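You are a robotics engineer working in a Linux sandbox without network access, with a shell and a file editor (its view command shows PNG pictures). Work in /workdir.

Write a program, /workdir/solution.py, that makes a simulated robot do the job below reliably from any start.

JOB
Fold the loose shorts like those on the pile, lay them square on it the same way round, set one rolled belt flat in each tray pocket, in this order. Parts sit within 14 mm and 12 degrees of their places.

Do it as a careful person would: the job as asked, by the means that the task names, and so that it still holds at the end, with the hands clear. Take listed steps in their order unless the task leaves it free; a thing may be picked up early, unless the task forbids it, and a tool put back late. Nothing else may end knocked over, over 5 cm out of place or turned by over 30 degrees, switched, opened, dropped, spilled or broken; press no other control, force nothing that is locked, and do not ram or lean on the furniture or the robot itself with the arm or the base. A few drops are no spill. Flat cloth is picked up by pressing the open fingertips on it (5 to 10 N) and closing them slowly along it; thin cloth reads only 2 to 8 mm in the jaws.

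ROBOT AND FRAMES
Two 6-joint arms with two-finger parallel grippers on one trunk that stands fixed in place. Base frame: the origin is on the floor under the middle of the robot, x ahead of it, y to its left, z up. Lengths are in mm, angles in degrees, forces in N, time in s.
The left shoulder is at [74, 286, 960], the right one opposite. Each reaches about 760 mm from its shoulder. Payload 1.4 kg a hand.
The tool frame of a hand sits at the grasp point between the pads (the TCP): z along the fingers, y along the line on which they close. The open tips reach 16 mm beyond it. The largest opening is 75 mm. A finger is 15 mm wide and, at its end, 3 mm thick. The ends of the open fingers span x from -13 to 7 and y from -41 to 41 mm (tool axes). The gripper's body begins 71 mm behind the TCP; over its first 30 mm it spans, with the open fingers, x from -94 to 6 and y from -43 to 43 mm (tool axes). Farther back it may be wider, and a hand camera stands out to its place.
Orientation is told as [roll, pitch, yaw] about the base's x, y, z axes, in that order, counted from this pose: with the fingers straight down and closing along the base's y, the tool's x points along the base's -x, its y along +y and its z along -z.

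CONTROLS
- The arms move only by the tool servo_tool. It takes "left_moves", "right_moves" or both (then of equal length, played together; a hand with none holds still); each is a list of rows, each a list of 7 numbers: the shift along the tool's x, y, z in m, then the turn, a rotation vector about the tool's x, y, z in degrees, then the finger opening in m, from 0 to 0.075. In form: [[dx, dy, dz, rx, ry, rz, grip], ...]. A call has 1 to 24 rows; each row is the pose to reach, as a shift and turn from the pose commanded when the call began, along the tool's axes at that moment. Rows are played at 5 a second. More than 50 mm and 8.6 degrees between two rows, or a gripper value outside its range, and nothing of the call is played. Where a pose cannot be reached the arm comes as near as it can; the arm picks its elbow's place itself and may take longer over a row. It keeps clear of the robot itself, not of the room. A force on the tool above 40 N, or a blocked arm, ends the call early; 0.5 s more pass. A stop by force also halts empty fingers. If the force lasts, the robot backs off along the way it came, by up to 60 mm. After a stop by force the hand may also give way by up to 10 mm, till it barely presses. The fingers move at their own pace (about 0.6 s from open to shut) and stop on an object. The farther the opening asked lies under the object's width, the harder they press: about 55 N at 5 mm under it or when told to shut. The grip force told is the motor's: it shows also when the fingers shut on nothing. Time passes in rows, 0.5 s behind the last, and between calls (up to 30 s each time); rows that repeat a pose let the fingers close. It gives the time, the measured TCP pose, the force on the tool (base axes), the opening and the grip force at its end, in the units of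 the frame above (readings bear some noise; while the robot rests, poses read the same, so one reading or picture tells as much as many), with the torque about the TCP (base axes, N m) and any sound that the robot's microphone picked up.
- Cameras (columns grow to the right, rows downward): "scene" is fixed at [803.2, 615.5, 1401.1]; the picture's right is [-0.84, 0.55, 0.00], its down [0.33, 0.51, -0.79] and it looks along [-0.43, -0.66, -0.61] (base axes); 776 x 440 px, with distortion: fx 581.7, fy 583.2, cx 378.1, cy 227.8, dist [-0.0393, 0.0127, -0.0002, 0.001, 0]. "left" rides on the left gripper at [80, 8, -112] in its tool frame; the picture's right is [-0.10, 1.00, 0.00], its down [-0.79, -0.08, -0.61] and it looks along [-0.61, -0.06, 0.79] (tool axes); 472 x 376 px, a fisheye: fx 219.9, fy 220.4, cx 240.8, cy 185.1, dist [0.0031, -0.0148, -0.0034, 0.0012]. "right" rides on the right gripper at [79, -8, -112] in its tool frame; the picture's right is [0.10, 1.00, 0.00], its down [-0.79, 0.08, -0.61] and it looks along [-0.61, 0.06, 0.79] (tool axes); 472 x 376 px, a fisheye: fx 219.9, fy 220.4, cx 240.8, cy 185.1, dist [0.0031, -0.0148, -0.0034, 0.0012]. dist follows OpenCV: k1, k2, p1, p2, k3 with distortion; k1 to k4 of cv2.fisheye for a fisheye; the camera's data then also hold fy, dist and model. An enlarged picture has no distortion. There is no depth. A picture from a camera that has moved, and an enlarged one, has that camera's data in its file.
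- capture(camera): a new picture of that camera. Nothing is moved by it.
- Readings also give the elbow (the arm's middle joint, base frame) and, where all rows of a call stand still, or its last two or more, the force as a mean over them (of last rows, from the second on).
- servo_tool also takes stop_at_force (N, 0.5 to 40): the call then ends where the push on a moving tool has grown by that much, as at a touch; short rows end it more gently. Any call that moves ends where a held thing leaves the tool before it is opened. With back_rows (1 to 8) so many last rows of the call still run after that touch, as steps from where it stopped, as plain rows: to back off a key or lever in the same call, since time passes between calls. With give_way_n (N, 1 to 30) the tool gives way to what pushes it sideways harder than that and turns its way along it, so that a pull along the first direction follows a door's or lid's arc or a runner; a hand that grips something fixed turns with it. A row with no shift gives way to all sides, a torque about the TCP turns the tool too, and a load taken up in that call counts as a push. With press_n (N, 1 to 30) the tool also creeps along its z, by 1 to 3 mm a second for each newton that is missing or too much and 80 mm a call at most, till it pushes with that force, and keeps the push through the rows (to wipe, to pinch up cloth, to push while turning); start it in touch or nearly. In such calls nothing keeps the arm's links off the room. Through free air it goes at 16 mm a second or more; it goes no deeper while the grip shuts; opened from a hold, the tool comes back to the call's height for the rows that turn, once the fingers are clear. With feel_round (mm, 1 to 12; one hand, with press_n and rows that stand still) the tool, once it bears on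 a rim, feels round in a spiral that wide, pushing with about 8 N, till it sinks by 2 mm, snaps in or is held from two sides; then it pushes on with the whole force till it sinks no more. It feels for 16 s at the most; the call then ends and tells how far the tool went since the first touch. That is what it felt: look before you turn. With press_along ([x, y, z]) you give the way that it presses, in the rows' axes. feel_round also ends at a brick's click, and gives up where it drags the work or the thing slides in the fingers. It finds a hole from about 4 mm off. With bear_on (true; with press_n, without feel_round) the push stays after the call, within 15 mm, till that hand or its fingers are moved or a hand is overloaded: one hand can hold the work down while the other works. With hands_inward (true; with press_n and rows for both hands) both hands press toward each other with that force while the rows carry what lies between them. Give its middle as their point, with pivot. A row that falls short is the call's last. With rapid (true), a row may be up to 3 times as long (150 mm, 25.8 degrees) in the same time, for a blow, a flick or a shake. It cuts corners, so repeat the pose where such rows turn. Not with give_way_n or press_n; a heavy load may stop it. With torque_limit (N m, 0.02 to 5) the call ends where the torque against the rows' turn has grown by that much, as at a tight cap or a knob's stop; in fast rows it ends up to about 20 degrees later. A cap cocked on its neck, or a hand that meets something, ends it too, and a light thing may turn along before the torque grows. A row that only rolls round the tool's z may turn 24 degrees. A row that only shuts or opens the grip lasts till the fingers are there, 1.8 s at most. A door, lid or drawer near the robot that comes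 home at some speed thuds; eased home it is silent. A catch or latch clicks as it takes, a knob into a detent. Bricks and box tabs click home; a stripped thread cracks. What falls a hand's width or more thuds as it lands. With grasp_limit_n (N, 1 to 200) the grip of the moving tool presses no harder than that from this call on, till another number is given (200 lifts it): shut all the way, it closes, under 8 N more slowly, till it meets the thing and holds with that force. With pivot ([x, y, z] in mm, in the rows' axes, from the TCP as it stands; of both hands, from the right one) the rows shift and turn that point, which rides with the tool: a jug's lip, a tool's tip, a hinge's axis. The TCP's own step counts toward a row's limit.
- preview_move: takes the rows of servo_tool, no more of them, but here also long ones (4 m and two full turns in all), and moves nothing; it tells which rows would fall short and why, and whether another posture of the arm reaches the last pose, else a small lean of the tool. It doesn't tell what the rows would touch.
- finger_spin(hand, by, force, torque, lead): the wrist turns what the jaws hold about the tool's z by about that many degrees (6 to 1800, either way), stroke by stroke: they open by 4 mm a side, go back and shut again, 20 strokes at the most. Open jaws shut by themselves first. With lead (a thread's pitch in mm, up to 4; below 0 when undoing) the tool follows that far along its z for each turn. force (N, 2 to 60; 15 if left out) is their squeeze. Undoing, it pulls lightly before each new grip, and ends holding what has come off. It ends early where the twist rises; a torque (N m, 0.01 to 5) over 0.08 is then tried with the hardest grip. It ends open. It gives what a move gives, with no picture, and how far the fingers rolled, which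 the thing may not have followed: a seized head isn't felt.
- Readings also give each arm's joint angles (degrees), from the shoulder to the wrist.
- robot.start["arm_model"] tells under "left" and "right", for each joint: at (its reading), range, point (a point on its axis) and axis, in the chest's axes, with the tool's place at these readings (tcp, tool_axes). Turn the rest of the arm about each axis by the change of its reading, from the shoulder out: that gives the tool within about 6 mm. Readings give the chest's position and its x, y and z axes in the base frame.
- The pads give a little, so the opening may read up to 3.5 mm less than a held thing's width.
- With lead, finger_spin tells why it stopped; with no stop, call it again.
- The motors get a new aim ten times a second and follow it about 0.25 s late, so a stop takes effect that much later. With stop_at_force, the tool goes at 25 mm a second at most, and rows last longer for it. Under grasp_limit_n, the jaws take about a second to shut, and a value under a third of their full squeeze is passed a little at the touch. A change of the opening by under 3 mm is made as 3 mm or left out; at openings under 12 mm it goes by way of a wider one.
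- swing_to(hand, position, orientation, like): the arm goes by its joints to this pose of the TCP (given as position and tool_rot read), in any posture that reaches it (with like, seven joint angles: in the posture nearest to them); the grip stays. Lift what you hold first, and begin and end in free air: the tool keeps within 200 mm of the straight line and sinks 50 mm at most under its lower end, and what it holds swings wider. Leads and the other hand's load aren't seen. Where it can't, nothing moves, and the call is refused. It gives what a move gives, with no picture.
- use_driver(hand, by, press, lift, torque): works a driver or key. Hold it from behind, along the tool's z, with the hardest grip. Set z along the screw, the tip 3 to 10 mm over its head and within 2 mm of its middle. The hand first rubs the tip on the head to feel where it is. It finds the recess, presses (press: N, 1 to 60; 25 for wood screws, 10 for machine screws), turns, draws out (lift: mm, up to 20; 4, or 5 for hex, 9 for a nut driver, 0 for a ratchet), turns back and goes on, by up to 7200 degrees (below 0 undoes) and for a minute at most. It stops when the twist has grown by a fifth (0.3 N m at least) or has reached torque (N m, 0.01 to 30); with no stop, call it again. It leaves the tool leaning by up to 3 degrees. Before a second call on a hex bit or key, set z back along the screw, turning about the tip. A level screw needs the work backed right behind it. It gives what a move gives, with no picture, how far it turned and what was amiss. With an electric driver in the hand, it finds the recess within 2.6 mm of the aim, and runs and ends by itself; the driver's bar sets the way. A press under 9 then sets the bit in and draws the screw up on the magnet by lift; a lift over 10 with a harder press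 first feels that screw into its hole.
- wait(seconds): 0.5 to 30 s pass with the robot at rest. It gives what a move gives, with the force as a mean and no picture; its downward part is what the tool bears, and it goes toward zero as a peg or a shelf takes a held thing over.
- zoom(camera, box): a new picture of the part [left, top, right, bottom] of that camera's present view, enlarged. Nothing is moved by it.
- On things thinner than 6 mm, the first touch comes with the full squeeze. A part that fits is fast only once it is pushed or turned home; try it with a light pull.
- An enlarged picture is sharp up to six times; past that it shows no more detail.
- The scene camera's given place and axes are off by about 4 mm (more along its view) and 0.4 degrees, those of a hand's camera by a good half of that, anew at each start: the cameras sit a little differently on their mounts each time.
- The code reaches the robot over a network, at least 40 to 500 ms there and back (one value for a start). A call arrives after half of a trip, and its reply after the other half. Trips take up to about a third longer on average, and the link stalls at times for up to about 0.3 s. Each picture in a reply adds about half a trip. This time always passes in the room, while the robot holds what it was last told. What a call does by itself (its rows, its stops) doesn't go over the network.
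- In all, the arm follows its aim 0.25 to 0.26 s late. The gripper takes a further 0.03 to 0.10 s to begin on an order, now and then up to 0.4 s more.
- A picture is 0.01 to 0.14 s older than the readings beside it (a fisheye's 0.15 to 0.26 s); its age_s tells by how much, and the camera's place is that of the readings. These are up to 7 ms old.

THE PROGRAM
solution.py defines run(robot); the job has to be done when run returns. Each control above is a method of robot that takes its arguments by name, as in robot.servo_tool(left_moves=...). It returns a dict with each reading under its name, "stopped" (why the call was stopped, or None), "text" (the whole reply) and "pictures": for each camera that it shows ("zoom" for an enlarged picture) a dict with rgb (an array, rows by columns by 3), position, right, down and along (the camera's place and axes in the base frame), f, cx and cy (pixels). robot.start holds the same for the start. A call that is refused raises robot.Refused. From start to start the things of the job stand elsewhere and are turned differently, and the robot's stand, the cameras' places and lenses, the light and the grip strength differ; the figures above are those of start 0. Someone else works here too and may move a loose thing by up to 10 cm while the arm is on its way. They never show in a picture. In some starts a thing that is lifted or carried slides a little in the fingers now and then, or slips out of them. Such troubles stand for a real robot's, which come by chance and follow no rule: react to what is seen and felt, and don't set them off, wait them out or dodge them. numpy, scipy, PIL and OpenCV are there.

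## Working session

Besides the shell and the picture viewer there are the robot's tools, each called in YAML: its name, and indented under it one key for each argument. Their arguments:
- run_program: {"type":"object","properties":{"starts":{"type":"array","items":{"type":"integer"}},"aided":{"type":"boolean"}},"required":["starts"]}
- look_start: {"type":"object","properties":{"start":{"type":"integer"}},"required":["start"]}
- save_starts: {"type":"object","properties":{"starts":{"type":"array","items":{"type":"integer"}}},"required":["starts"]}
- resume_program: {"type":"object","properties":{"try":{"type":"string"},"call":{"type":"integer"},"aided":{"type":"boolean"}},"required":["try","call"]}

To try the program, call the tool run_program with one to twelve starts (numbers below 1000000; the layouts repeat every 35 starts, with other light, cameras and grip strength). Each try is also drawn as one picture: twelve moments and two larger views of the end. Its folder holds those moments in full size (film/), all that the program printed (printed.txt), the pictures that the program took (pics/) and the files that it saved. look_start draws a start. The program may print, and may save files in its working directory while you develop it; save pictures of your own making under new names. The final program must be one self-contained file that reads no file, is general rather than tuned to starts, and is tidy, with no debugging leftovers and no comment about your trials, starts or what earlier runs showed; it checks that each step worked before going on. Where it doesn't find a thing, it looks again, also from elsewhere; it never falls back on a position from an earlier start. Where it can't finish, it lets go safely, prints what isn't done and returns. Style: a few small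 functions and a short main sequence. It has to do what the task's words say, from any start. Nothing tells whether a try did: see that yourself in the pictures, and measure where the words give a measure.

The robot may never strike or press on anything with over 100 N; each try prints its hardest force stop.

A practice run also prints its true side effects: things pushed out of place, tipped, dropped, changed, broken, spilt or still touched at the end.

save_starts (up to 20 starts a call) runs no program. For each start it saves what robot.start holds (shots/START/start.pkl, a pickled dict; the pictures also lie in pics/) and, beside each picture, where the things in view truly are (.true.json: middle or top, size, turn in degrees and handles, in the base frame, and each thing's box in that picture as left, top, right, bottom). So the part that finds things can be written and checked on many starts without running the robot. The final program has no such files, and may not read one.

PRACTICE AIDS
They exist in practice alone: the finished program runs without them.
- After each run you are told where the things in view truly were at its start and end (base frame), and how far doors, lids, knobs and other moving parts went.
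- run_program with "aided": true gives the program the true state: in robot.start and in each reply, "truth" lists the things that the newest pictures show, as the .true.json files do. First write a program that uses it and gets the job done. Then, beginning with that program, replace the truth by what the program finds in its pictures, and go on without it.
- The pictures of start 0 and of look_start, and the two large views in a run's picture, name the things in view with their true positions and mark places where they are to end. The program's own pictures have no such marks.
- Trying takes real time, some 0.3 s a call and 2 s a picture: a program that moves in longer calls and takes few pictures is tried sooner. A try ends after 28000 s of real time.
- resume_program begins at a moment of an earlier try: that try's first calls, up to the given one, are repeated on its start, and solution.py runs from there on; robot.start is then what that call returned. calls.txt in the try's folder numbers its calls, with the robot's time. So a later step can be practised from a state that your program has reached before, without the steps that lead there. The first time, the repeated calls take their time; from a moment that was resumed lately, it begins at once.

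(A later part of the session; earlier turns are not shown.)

run_program:
  starts: [5,9,14,30,2,18]
  aided: true

```text
start 5: the program ran to its end; ended at 416 s after 260 calls; force stops 0; side effects: work shorts is still touched; picture: runs/063_start5/film.png
truly, at the start (base frame, mm): blue work shorts middle [489.0, 44.0, 773.0], its own corners (two of the hem, then the upper outer ends) [[443.0, 60.0, 741.0], [441.0, -54.0, 741.0], [548.0, -76.0, 747.0], [583.0, 44.0, 742.0]], the middle of its top edge [511.0, -30.0, 741.0], 18% lying open; orange tray middle [680.0, -356.0, 751.0], turned -85.0 degrees; rolled belt middle [352.0, -369.0, 758.0], turned -151.0 degrees; rolled belt middle [323.0, -481.0, 758.0], turned -66.0 degrees; rolled belt middle [530.0, -169.0, 758.0], turned -95.0 degrees; rolled belt middle [359.0, -256.0, 758.0], turned -165.0 degrees; clip body middle [320.0, -560.0, 759.0], turned -86.0 degrees; clip body middle [405.0, -564.0, 759.0], turned -97.0 degrees; clip body middle [490.0, -568.0, 759.0], turned -81.0 degrees; lot tag middle [565.0, -560.0, 759.0], turned -82.0 degrees
truly, at the end (base frame, mm): blue work shorts middle [481.0, -71.0, 744.0], its own corners (two of the hem, then the upper outer ends) [[246.0, 219.0, 745.0], [250.0, -354.0, 751.0], [687.0, -247.0, 768.0], [707.0, 105.0, 763.0]], the middle of its top edge [711.0, -88.0, 742.0], 93% lying open; orange tray middle [667.0, -449.0, 751.0], turned -91.0 degrees; rolled belt middle [434.0, -480.0, 758.0], turned -163.0 degrees; rolled belt middle [658.0, -571.0, 758.0], turned -56.0 degrees; rolled belt middle [575.0, -656.0, 758.0], turned -145.0 degrees; rolled belt middle [512.0, -454.0, 758.0], turned 168.0 degrees; lot tag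 middle [565.0, -560.0, 759.0], turned -82.0 degrees; folded work shorts middle [523.0, 420.0, 748.0], turned -95.0 degrees; folded work shorts middle [532.0, 429.0, 764.0], turned -93.0 degrees; clip body middle [490.0, -568.0, 759.0], turned -81.0 degrees; clip body middle [405.0, -564.0, 759.0], turned -97.0 degrees

start 9: the program ran to its end; ended at 357 s after 270 calls; force stops 0; side effects: work shorts is still touched; picture: runs/063_start9/film.png
truly, at the start (base frame, mm): blue work shorts middle [383.0, 352.0, 773.0], its own corners (two of the hem, then the upper outer ends) [[336.0, 364.0, 741.0], [344.0, 249.0, 741.0], [452.0, 237.0, 747.0], [477.0, 360.0, 742.0]], the middle of its top edge [411.0, 280.0, 741.0], 18% lying open; orange tray middle [534.0, -118.0, 751.0], turned -9.0 degrees; rolled belt middle [322.0, 100.0, 758.0], turned -37.0 degrees; rolled belt middle [395.0, -97.0, 758.0], turned 51.0 degrees; rolled belt middle [319.0, -8.0, 758.0], turned -161.0 degrees; rolled belt middle [334.0, -220.0, 758.0], turned -100.0 degrees; looped wire rope middle [280.0, -615.0, 759.0], turned -90.0 degrees; clip body middle [270.0, -310.0, 759.0], turned -86.0 degrees; clip body middle [355.0, -314.0, 759.0], turned -97.0 degrees; rope rest middle [280.0, -600.0, 747.0], turned -90.0 degrees; clip body middle [440.0, -318.0, 759.0], turned -81.0 degrees; lot tag middle [515.0, -310.0, 759.0], turned -82.0 degrees
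truly, at the end (base frame, mm): blue work shorts middle [478.0, 117.0, 745.0], its own corners (two of the hem, then the upper outer ends) [[273.0, 373.0, 750.0], [243.0, -139.0, 751.0], [683.0, -70.0, 764.0], [706.0, 290.0, 758.0]], the middle of its top edge [704.0, 98.0, 742.0], 89% lying open; orange tray middle [636.0, -290.0, 751.0], turned 0.0 degrees; clip body middle [440.0, -318.0, 759.0], turned -81.0 degrees; clip body middle [355.0, -314.0, 759.0], turned -97.0 degrees

start 14: the program ran to its end; ended at 383 s after 259 calls; force stops 0; side effects: work shorts is still touched; picture: runs/063_start14/film.png
truly, at the start (base frame, mm): blue work shorts middle [492.0, 488.0, 773.0], its own corners (two of the hem, then the upper outer ends) [[444.0, 482.0, 741.0], [493.0, 378.0, 741.0], [598.0, 406.0, 747.0], [576.0, 529.0, 742.0]], the middle of its top edge [544.0, 431.0, 741.0], 18% lying open; orange tray middle [658.0, 125.0, 751.0], turned -70.0 degrees; rolled belt middle [300.0, 254.0, 758.0], turned 9.0 degrees; rolled belt middle [263.0, -30.0, 758.0], turned 149.0 degrees; rolled belt middle [369.0, 88.0, 758.0], turned -110.0 degrees; rolled belt middle [509.0, -71.0, 758.0], turned -16.0 degrees; clip body middle [270.0, -160.0, 759.0], turned -86.0 degrees; clip body middle [355.0, -164.0, 759.0], turned -97.0 degrees; clip body middle [440.0, -168.0, 759.0], turned -81.0 degrees; lot tag middle [515.0, -160.0, 759.0], turned -82.0 degrees
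truly, at the end (base frame, mm): blue work shorts middle [477.0, 214.0, 745.0], its own corners (two of the hem, then the upper outer ends) [[271.0, 480.0, 745.0], [282.0, 5.0, 741.0], [683.0, 16.0, 755.0], [704.0, 383.0, 760.0]], the middle of its top edge [702.0, 199.0, 742.0], 91% lying open; orange tray middle [727.0, -140.0, 751.0], turned -91.0 degrees; rolled belt middle [597.0, -114.0, 758.0], turned -26.0 degrees; lot tag middle [515.0, -160.0, 759.0], turned -82.0 degrees; clip body middle [440.0, -168.0, 759.0], turned -81.0 degrees; clip body middle [355.0, -164.0, 759.0], turned -97.0 degrees; clip body middle [270.0, -160.0, 759.0], turned -86.0 degrees

start 30: the program ran to its end; ended at 395 s after 281 calls; force stops 0; side effects: work shorts is still touched; picture: runs/063_start30/film.png
truly, at the start (base frame, mm): blue work shorts middle [477.0, 528.0, 773.0], its own corners (two of the hem, then the upper outer ends) [[429.0, 537.0, 741.0], [444.0, 423.0, 741.0], [552.0, 416.0, 747.0], [570.0, 541.0, 742.0]], the middle of its top edge [509.0, 457.0, 741.0], 18% lying open; orange tray middle [703.0, 32.0, 751.0], turned -54.0 degrees; rolled belt middle [357.0, -5.0, 758.0], turned 134.0 degrees; rolled belt middle [500.0, -77.0, 758.0], turned 36.0 degrees; rolled belt middle [539.0, 293.0, 758.0], turned -92.0 degrees; rolled belt middle [503.0, 212.0, 758.0], turned 11.0 degrees; looped wire rope middle [380.0, -465.0, 759.0], turned -90.0 degrees; rope rest middle [380.0, -450.0, 747.0], turned -90.0 degrees; clip body middle [370.0, -160.0, 759.0], turned -86.0 degrees; clip body middle [455.0, -164.0, 759.0], turned -97.0 degrees; clip body middle [540.0, -168.0, 759.0], turned -81.0 degrees; clip saddle middle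 [375.0, -730.0, 744.0], turned -96.0 degrees; clip saddle middle [460.0, -730.0, 744.0], turned -85.0 degrees; lot tag middle [615.0, -160.0, 759.0], turned -82.0 degrees
truly, at the end (base frame, mm): blue work shorts middle [509.0, 208.0, 744.0], its own corners (two of the hem, then the upper outer ends) [[270.0, 489.0, 757.0], [280.0, -77.0, 750.0], [712.0, 16.0, 762.0], [737.0, 385.0, 753.0]], the middle of its top edge [735.0, 199.0, 742.0], 94% lying open; orange tray middle [749.0, -151.0, 751.0], turned -89.0 degrees; rolled belt middle [620.0, -283.0, 758.0], turned 91.0 degrees; rolled belt middle [614.0, -365.0, 758.0], turned 2.0 degrees; rolled belt middle [614.0, -532.0, 758.0], turned 164.0 degrees; rolled belt middle [614.0, -448.0, 758.0], turned -53.0 degrees; lot tag middle [615.0, -160.0, 759.0], turned -82.0 degrees; clip body middle [540.0, -168.0, 759.0], turned -81.0 degrees; clip body middle [455.0, -164.0, 759.0], turned -97.0 degrees; clip body middle [370.0, -160.0, 759.0], turned -86.0 degrees

start 2: the program ran to its end; ended at 413 s after 254 calls; force stops 0; side effects: work shorts is still touched; picture: runs/063_start2/film.png
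truly, at the start (base frame, mm): blue work shorts middle [331.0, 276.0, 773.0], its own corners (two of the hem, then the upper outer ends) [[285.0, 292.0, 741.0], [285.0, 177.0, 741.0], [392.0, 156.0, 747.0], [425.0, 278.0, 742.0]], the middle of its top edge [354.0, 202.0, 741.0], 18% lying open; orange tray middle [600.0, 76.0, 751.0], turned -22.0 degrees; rolled belt middle [284.0, -268.0, 758.0], turned -61.0 degrees; rolled belt middle [427.0, -108.0, 758.0], turned -57.0 degrees; rolled belt middle [430.0, 30.0, 758.0], turned 175.0 degrees; rolled belt middle [310.0, 85.0, 758.0], turned 119.0 degrees; clip body middle [220.0, -360.0, 759.0], turned -86.0 degrees; clip body middle [305.0, -364.0, 759.0], turned -97.0 degrees; clip body middle [390.0, -368.0, 759.0], turned -81.0 degrees; lot tag middle [465.0, -360.0, 759.0], turned -82.0 degrees
truly, at the end (base frame, mm): blue work shorts middle [478.0, 61.0, 746.0], its own corners (two of the hem, then the upper outer ends) [[263.0, 305.0, 741.0], [320.0, -157.0, 742.0], [683.0, -129.0, 760.0], [705.0, 232.0, 752.0]], the middle of its top edge [699.0, 45.0, 742.0], 84% lying open; orange tray middle [670.0, -336.0, 751.0], turned 0.0 degrees; rolled belt middle [543.0, -326.0, 758.0], turned -72.0 degrees; lot tag middle [465.0, -360.0, 759.0], turned -82.0 degrees; clip body middle [390.0, -368.0, 759.0], turned -81.0 degrees; clip body middle [305.0, -364.0, 759.0], turned -97.0 degrees

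start 18: the program ran to its end; ended at 379 s after 255 calls; force stops 0; side effects: work shorts is still touched; picture: runs/063_start18/film.png
truly, at the start (base frame, mm): blue work shorts middle [365.0, 428.0, 773.0], its own corners (two of the hem, then the upper outer ends) [[317.0, 436.0, 741.0], [335.0, 323.0, 741.0], [444.0, 320.0, 747.0], [458.0, 445.0, 742.0]], the middle of its top edge [399.0, 359.0, 741.0], 18% lying open; orange tray middle [554.0, -72.0, 751.0], turned 17.0 degrees; rolled belt middle [393.0, -68.0, 758.0], turned -9.0 degrees; rolled belt middle [310.0, -4.0, 758.0], turned 97.0 degrees; rolled belt middle [228.0, -153.0, 758.0], turned 10.0 degrees; rolled belt middle [465.0, 175.0, 758.0], turned -117.0 degrees; looped wire rope middle [230.0, -565.0, 759.0], turned -90.0 degrees; rope rest middle [230.0, -550.0, 747.0], turned -90.0 degrees; clip body middle [305.0, -264.0, 759.0], turned -97.0 degrees; clip body middle [220.0, -260.0, 759.0], turned -86.0 degrees; clip body middle [390.0, -268.0, 759.0], turned -81.0 degrees; lot tag middle [465.0, -260.0, 759.0], turned -82.0 degrees; leaflet middle [639.0, -550.0, 873.0], turned -90.0 degrees
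truly, at the end (base frame, mm): blue work shorts middle [478.0, 170.0, 745.0], its own corners (two of the hem, then the upper outer ends) [[256.0, 426.0, 747.0], [252.0, -79.0, 751.0], [684.0, -24.0, 756.0], [702.0, 344.0, 758.0]], the middle of its top edge [697.0, 162.0, 742.0], 88% lying open; orange tray middle [656.0, -236.0, 751.0], turned 0.0 degrees; rolled belt middle [532.0, -226.0, 758.0], turned -37.0 degrees; lot tag middle [465.0, -260.0, 759.0], turned -82.0 degrees; clip body middle [390.0, -268.0, 759.0], turned -81.0 degrees; clip body middle [305.0, -264.0, 759.0], turned -97.0 degrees
```

```bash
cd /workdir; ls; wc -l src/*.py dev.py; for s in 5 9 14 30 2 18; do echo "== $s"; grep "^[ABCF] " runs/063_start$s/out.txt; done
```

```text
__pycache__
an1.py
an2.py
an3.py
an4.py
an5.py
cam.py
design.py
dev.py
e1.py
e10.py
e11.py
e12.py
e13.py
e14.py
e15.py
e16.py
e17.py
e18.py
e19.py
e2.py
e20.py
e21.py
e22.py
e23.py
e24.py
e25.py
e26.py
e27.py
e28.py
e29.py
e3.py
e30.py
e31.py
e32.py
e33.py
e34.py
e35.py
e36.py
e37.py
e38.py
e39.py
e4.py
e40.py
e5.py
e6.py
e7.py
e8.py
e9.py
kin.py
lay.py
lib0.py
lib1.py
mk.py
mk.sh
mkposes.py
mont.py
off.py
or.py
or2.py
pics
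reach.py
runs
sh.sh
shots
solution.py
src
src_061
start0
sv.py
t1.py
t10.py
t11.py
t12.py
t13.py
t14.py
t15.py
t16.py
t17.py
t18.py
t19.py
t2.py
t20.py
t21.py
t22.py
t23.py
t24.py
t25.py
t3.py
t4.py
t5.py
t6.py
t7.py
t8.py
t9.py
tr.py
tv.py
v
vw.py
x1.py
x2.py
x3.py
x4.py
x5.py
  387 src/a_core.py
  206 src/b_things.py
  370 src/c_parts.py
  295 src/d_cloth.py
   65 dev.py
 1323 total
== 5
C [[-405, 192, 1], [-430, -288, 16], [7, -185, 29], [25, 168, 33]]
F [[-430, 239, 1], [-434, -291, 14], [4, -185, 23], [20, 169, 25]]
A [[-440, 254, 2], [-434, -297, 14], [4, -187, 23], [17, 169, 24]]
B [[-434, 279, 5], [-430, -294, 11], [7, -186, 28], [27, 165, 23]]
== 9
C [[-342, 226, 1], [-432, -272, 15], [5, -180, 25], [24, 182, 20]]
F [[-403, 250, 11], [-439, -231, 20], [-2, -182, 19], [21, 180, 13]]
A [[-400, 252, 11], [-440, -251, 14], [-1, -181, 19], [21, 182, 13]]
B [[-407, 263, 10], [-437, -249, 11], [3, -180, 24], [26, 180, 18]]
== 14
B [[-384, 237, 1], [-389, -206, 1], [5, -184, 20], [26, 182, 29]]
C [[-395, 281, 25], [-396, -195, 1], [4, -187, 21], [33, 181, 30]]
F [[-399, 265, 12], [-399, -199, 1], [3, -185, 16], [23, 183, 20]]
A [[-410, 280, 5], [-398, -195, 1], [3, -184, 15], [24, 183, 20]]
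== 30
A [[-436, 290, 21], [-433, -278, 15], [-2, -185, 24], [19, 183, 19]]
B [[-408, 310, 20], [-437, -252, 14], [1, -185, 32], [30, 183, 27]]
C [[-411, 309, 19], [-433, -253, 10], [2, -183, 34], [29, 185, 30]]
F [[-445, 289, 17], [-435, -277, 10], [-3, -184, 22], [22, 186, 13]]
== 2
A [[-370, 230, 1], [-340, -211, 2], [1, -181, 19], [25, 179, 17]]
B [[-420, 251, 3], [-369, -237, 2], [4, -180, 22], [29, 185, 14]]
C [[-417, 249, 1], [-362, -220, 2], [6, -179, 26], [28, 179, 17]]
F [[-417, 255, 1], [-360, -207, 2], [3, -179, 20], [24, 182, 12]]
== 18
B [[-399, 231, 2], [-417, -244, 14], [10, -183, 31], [27, 185, 26]]
C [[-404, 248, 2], [-412, -219, 28], [10, -183, 25], [30, 185, 23]]
F [[-422, 260, 8], [-428, -241, 11], [4, -184, 18], [23, 184, 14]]
A [[-424, 266, 7], [-428, -239, 11], [4, -184, 16], [22, 184, 18]]
```

```bash
cd /workdir; cat src/a_core.py
```

```text
"""Fold the shorts, lay them on the pile, then set one belt in each tray pocket.

Lengths are in mm, angles in degrees and forces in N, all in the base frame.
"""
from itertools import product

import cv2
import numpy as np
from scipy.optimize import least_squares, linear_sum_assignment
from scipy.spatial.transform import Rotation

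TABLE = 740.0
UP = np.array([0.0, 0.0, 1.0])
DOWN = np.diag([-1.0, 1.0, -1.0])
TIP = 16.0  # from the TCP to the fingertips


class Trouble(Exception):
    """A step that could not be done."""


# ---------------------------------------------------------------- geometry

def turn(axis, angle):
    return Rotation.from_euler(axis, angle, degrees=True).as_matrix()


def spin(vector):
    return Rotation.from_rotvec(vector, degrees=True).as_matrix()


def twist(matrix):
    return Rotation.from_matrix(matrix).as_rotvec(degrees=True)


def frame(position, rotation):
    return np.vstack([np.c_[rotation, position], [0, 0, 0, 1]])


def way(heading):
    """The level unit vector of a heading."""
    return np.array([np.cos(np.radians(heading)), np.sin(np.radians(heading)), 0.0])


def heading_of(vector):
    return np.degrees(np.arctan2(vector[1], vector[0]))


def wrap(angle, period=360):
    return (angle + period / 2) % period - period / 2


def at(point, z=TABLE):
    return np.array([point[0], point[1], z], float)


def apart(a, b):
    return np.hypot(a[0] - b[0], a[1] - b[1])


def tool(heading, tilt, roll=0):
    """Fingers down, then tilted forward along the heading and rolled."""
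    return turn('z', heading) @ turn('y', -tilt) @ DOWN @ turn('z', roll)


def tips_at(point, rotation):
    """The pose that puts the lowest edge of the shut fingertips at the point."""
    return point - TIP * rotation[:, 2] + 3 * abs(rotation[2, 0]) * UP, rotation


# ---------------------------------------------------------------- arms

class Arm:
    """Kinematics of one arm, with the errors of its readings."""
    STIFFNESS = np.radians([80, 80, 80, 10, 10, 10])  # N m per degree
    MARGINS = np.array([[3, 3, 25, 4, 8, 3], [-3, -3, -6, -4, -8, -3]]).T

    def __init__(self, model, chest):
        used = [i for i, (low, high) in enumerate(model['range']) if high > low]
        self.used, self.zero = used, np.array(model['at'])[used]
        self.limits = np.array(model['range'])[used] + self.MARGINS
        self.points = np.array(model['point'])[used] + chest
        self.axes = np.array(model['axis'])[used]
        self.axes /= np.linalg.norm(self.axes, axis=1)[:, None]
        self.screws = np.zeros((6, 4, 4))
        self.screws[:, :3, :3] = np.cross(np.eye(3), self.axes[:, None])
        self.screws[:, :3, 3] = np.cross(self.points, self.axes)
        self.tool = frame(np.add(model['tcp'], chest), spin(twist(np.transpose(model['tool_axes']))))
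        self.base = self.points[0]
        self.errors = np.zeros(15)  # joint offsets, joint sag per N m, shift of the whole arm

    def forward(self, q):
        """Tool frame, joint axes and points on them, for one or many postures."""
        a = np.radians(q - self.zero)[..., None, None]
        links = np.eye(4) + np.sin(a) * self.screws + (1 - np.cos(a)) * (self.screws @ self.screws)
        for i in range(1, 6):
            links[..., i, :, :] = links[..., i - 1, :, :] @ links[..., i, :, :]
        axes = (links[..., :3, :3] @ self.axes[..., None])[..., 0]
        points = (links[..., :3, :3] @ self.points[..., None])[..., 0] + links[..., :3, 3]
        return links[..., 5, :, :] @ self.tool, axes, points

    def weight_torques(self, q):
        pose, axes, points = self.forward(q)
        joints = np.moveaxis(points, -2, 0)
        masses = [(2, (joints[1] + joints[2]) / 2, 1.3), (3, (joints[2] + joints[3]) / 2, 1.0),
                  (4, joints[4], 0.45), (6, (pose @ [6, 0, -110, 1])[..., :3], 0.86)]
        return sum((np.arange(6) < carriers) * -9.81e-3 * kg
                   * np.cross(axes, middle[..., None, :] - points)[..., 2]
                   for carriers, middle, kg in masses)

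    def play(self, q):
        """How far the joints truly lie from their readings."""
        return self.errors[:6] + self.errors[6:12] * self.weight_torques(q)

    def correction(self, q):
        """The transform from poses as read to true poses."""
        change = self.forward(q + self.play(q))[0] @ np.linalg.inv(self.forward(q)[0])
        return frame(self.errors[12:], np.eye(3)) @ change

    def solve(self, position, rotation, q):
        """True joint angles at the position, turned as near to the rotation as the limits allow."""
        low, high = (self.limits + self.play(q)[:, None]).T
        q, position = np.clip(q, low, high), position - self.errors[12:]
        for _ in range(60):
            pose, axes, points = self.forward(q)
            miss = np.r_[position - pose[:3, 3], 25 * np.radians(twist(rotation @ pose[:3, :3].T))]
            jacobian = np.r_[np.cross(axes, pose[:3, 3] - points).T, 25 * axes.T]
            free = np.ones(6, bool)
            for _ in range(3):
                part = jacobian * free
                step = np.degrees(np.linalg.solve(part.T @ part + 20 * np.eye(6), part.T @ miss))
                free &= ~((q <= low) & (step < 0) | (q >= high) & (step > 0))
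            q, before = np.clip(q + step / max(1, abs(step).max() / 10), low, high), q
            if abs(q - before).max() < 0.05:
                break
        return q

    def command(self, q, push):
        """The pose to order so that the arm stands at q and pushes down with that force."""
        pose, axes, points = self.forward(q)
        lever = (pose @ [0, 0, TIP, 1])[:3] - points
        bend = -push * np.cross(axes, lever)[:, 2] / 1000 / self.STIFFNESS
        return self.forward(q - self.play(q) + bend)[0]

    def bearing(self, point):
        return heading_of(point[:2] - self.base[:2])

    def radius(self, point):
        return apart(point, self.base)

    def posture(self, position, rotation):
        facing = self.bearing(position) * self.axes[0, 2]
        return self.solve(position, rotation, np.array([facing, 30, 70, 40, 90, 0]))

    def shortfall(self, position, rotation):
        """How far a pose is out of reach, in mm plus degrees."""
        pose = self.forward(self.posture(position, rotation))[0]
        return (np.linalg.norm(pose[:3, 3] + self.errors[12:] - position)
                + np.linalg.norm(twist(rotation @ pose[:3, :3].T)))

    def tilt_for(self, point, least=10):
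        """The outward tilt of the fingers that reaches a point on the table."""
        return max(least, np.interp(self.radius(point), [330, 450, 510, 570, 630, 690, 730], [-20, 0, 12, 25, 38, 52, 62]))


class Hand(Arm):
    """An arm with what it has been told."""

    def __init__(self, name, start):
        super().__init__(start['arm_model'][name], np.array(start['chest position']))
        self.name, self.side = name, 1 if name == 'left' else -1
        self.trim, self.load, self.grip = np.zeros(3), 0.0, 75.0
        self.read(start)
        self.restart()

    def read(self, reply):
        self.q = np.array(reply[self.name + '_joint angles'])[self.used]
        rotation = turn('xyz', reply[self.name + '_tool_rot']) @ DOWN
        self.reading = frame(reply[self.name + '_position'], rotation)
        self.width = reply[self.name + '_gripper_width']

    def pose(self):
        pose = self.correction(self.q) @ self.reading
        return pose[:3, 3], pose[:3, :3]

    def restart(self):
        """Plan on from where the hand stands."""
        self.goal, self.push, self.trim = self.pose(), 0.0, np.zeros(3)
        self.ordered = self.forward(self.q)[0]

    def rows(self, path):
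        """servo_tool rows for a list of (position, rotation, opening, push)."""
        q, start, rows = self.q, self.ordered, []
        for position, rotation, grip, push in path:
            q = self.solve(position + self.trim, rotation, q)
            step = np.linalg.inv(self.ordered) @ self.command(q, push)
            shift, roll = step[:3, 3], twist(step[:3, :3])
            share = 1 / max(1, np.linalg.norm(shift) / 49.5, np.linalg.norm(roll) / 8.5)
            self.ordered = self.ordered @ frame(shift * share, spin(roll * share))
            row = np.linalg.inv(start) @ self.ordered
            rows.append([*(row[:3, 3] / 1000).tolist(), *twist(row[:3, :3]).tolist(), float(grip) / 1000])
            self.goal, self.grip, self.push = (position, rotation), grip, push
        return rows


def between(a, b, share):
    """A path point part of the way from a to b."""
    rotation = a[1] @ spin(twist(a[1].T @ b[1]) * share)
    return (a[0] + (b[0] - a[0]) * share, rotation, *(np.add(a[2:], np.subtract(b[2:], a[2:]) * share)))


def waypoints(hand, targets, push):
    """Targets are (position, rotation[, opening]); None keeps the value before."""
    points = [(*hand.goal, hand.grip, hand.push)]
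    for target in targets if isinstance(targets, list) else [targets]:
        given = (*target, None)[:3]
        points.append((*(old if new is None else np.asarray(new, float)
                         for old, new in zip(points[-1], given)), push - hand.load))
    return points


class Rig:
    """The robot: two hands and three cameras."""

    def __init__(self, robot):
        self.robot = robot
        self.left, self.right = self.hands = Hand('left', robot.start), Hand('right', robot.start)
        self.mounts = {name: np.zeros(6) for name in ('left', 'right', 'scene')}
        self.scores, self.wood = np.zeros(48), {}

    def call(self, control, **arguments):
        reply = getattr(self.robot, control)(**arguments)
        for hand in self.hands:
            if hand.name + '_position' in reply:
                hand.read(reply)
        return reply

    def move(self, targets, step=44, rows=1, hold=0, push=0, load=None):
        """Take each hand through its targets, in step. Tells whether all rows were played."""
        for hand in targets:
            hand.load = hand.load if load is None else load
        points = [waypoints(hand, targets[hand], push) for hand in targets]
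        path = []
        for start, end in zip(zip(*points), list(zip(*points))[1:]):
            count = max(max(np.linalg.norm(b[0] - a[0]) / step, np.linalg.norm(twist(a[1].T @ b[1])) / 7.8)
                        for a, b in zip(start, end))
            count = max(rows, int(np.ceil(count)))
            path += [[between(a, b, (i + 1) / count) for a, b in zip(start, end)] for i in range(count)]
        path += path[-1:] * hold
        for first in range(0, len(path), 24):
            part = zip(targets, zip(*path[first:first + 24]))
            reply = self.call('servo_tool', **{hand.name + '_moves': hand.rows(own) for hand, own in part})
            if reply['stopped'] or any('out of reach' in key for key in reply):
                for hand in targets:
                    hand.restart()
                return False
        return True

    def settle(self, *hands, within=2.0):
        """Order away what the soft joints leave between the hands and their goals."""
        for _ in range(3):
            misses = [hand.goal[0] - hand.pose()[0] for hand in hands]
            if np.linalg.norm(misses, axis=1).max() < within:
                return
            for hand, miss in zip(hands, misses):
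                hand.trim = np.clip(hand.trim + 0.8 * miss, -40, 40)
            self.move({hand: (None, None) for hand in hands}, rows=2)

    def swing(self, hand, q):
        """Go to true joint angles by the joints, which also renews the ordered pose."""
        pose = hand.command(q, 0)
        like = np.zeros(7)
        like[hand.used] = q
        angles = Rotation.from_matrix(pose[:3, :3] @ DOWN).as_euler('xyz', degrees=True)
        try:
            reply = self.call('swing_to', hand=hand.name, position=pose[:3, 3].tolist(),
                              orientation=angles.tolist(), like=like.tolist())
        except self.robot.Refused:
            return False
        hand.restart()
        if not reply['stopped']:
            goal = hand.forward(q)[0]
            hand.ordered, hand.goal = pose, (goal[:3, 3] + hand.errors[12:], goal[:3, :3])
        return not reply['stopped']

    def rest(self, *hands):
        """Lift the hands and swing them aside, out of each other's way."""
        rises = {hand: (at(hand.goal[0], max(hand.goal[0][2], 930)), None) for hand in hands}
        self.move(rises, load=0)
        for hand in hands:
            heading = 45 if hand is self.left else -25
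            pose = at(hand.base + 330 * way(heading), 1080), tool(heading, 25)
            if not self.swing(hand, hand.posture(*pose)):
                self.move({hand: pose})

    def look(self, hand=None, box=None):
        """A picture from a hand's camera, or from the scene camera; enlarged if a box is given."""
        name = hand.name if hand else 'scene'
        for _ in range(6):
            before = np.array([each.q for each in self.hands])
            self.call('wait', seconds=0.5)
            if abs(before - [each.q for each in self.hands]).max() < 1:
                break
        reply = self.call('zoom', camera=name, box=box) if box else self.call('capture', camera=name)
        view = View(self, hand, reply['pictures']['zoom' if box else name])
        if name not in self.wood:
            self.wood[name] = view.wood_colour()
        return view


# ---------------------------------------------------------------- pictures

class View:
    """A picture with its camera's corrected place."""

    def __init__(self, rig, hand, picture):
        self.rig, self.hand, self.name = rig, hand, hand.name if hand else 'scene'
        self.rgb, self.dist = picture['rgb'], picture.get('dist')
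        self.fisheye = picture.get('model') == 'fisheye'
        self.focus = np.array([picture['f'], picture.get('fy', picture['f'])])
        self.centre = np.array([picture['cx'], picture['cy']])
        self.told = frame(picture['position'], np.transpose([picture[key] for key in ('right', 'down', 'along')]))
        self.q, self.opening = (hand.q, hand.width) if hand else (None, None)
        self.correct()

    def correct(self):
        mount = self.rig.mounts[self.name]
        pose = self.told @ frame(mount[3:], spin(mount[:3]))
        if self.hand:
            pose = self.hand.correction(self.q) @ pose
        self.eye, self.axes = pose[:3, 3], pose[:3, :3]

    def bend(self, radius):
        """The lens's radial factor."""
        k = np.zeros(4) if self.dist is None else self.dist
        terms = k if self.fisheye else k[:2]
        return 1 + sum(term * radius ** (2 * i + 2) for i, term in enumerate(terms))

    def pixels(self, points):
        local = (np.asarray(points, float) - self.eye) @ self.axes
        side = np.hypot(local[..., 0], local[..., 1]) + 1e-9
        radius = np.arctan2(side, local[..., 2])
        radius = np.minimum(radius, 1.4) if self.fisheye else np.tan(np.minimum(radius, 1.1))
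        return local[..., :2] * (radius * self.bend(radius) / side)[..., None] * self.focus + self.centre

    def rays(self, pixels):
        flat = (np.asarray(pixels, float) - self.centre) / self.focus
        radius = seen = np.hypot(flat[..., 0], flat[..., 1]) + 1e-9
        for _ in range(6):
            radius = seen / self.bend(radius)
        angle = radius if self.fisheye else np.arctan(radius)
        local = np.concatenate([flat * (np.sin(angle) / seen)[..., None], np.cos(angle)[..., None]], -1)
        return local @ self.axes.T

    def on_plane(self, pixels, z=TABLE):
        rays = self.rays(pixels)
        return self.eye + rays * ((z - self.eye[2]) / np.minimum(rays[..., 2:], -0.05))

    def clear(self, pixels):
        """Which pixels lie in the picture and beside the camera's own gripper."""
        u, v = pixels[..., 0], pixels[..., 1]
        height, width = self.rgb.shape[:2]
        inside = (u > 2) & (v > 2) & (u < width - 3) & (v < height - 3)
        if not self.fisheye:
            return inside
        across = abs(u - self.centre[0] + 3 - self.hand.side * 0.1 * (v - 160))
        gap = 0.8 * self.opening
        finger = (v > 142) & (across < gap + np.minimum(16 + 0.8 * (v - 148), 118 - 0.6 * gap))
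        opening = (v < 255) & (across < gap - 18)
        return inside & (np.hypot(u - self.centre[0], v - self.centre[1]) < 228) & (~finger | opening)

    def logs(self):
        return np.log(cv2.GaussianBlur(self.rgb.astype(np.float32), (0, 0), 0.6) + 4)

    def wood_colour(self):
        """The colour of the bare table: the brighter part of what is seen in front of the robot."""
        x, y = np.meshgrid(np.arange(330, 800, 8.0), np.arange(-300, 600, 8.0))
        pixels = self.pixels(np.dstack([x, y, 0 * x + TABLE]))
        u, v = pixels[self.clear(pixels)].astype(int).T
        colours = self.logs()[v, u]
        light = colours.mean(1)
        return np.median(colours[light > np.percentile(light, 85) - 0.25], axis=0)

    def colours(self):
        """Lightness, redness and yellowness, each as a log ratio to the bare table."""
        red, green, blue = np.moveaxis(self.logs() - self.rig.wood[self.name], 2, 0)
        return (red + green + blue) / 3, red - green, green - blue
```

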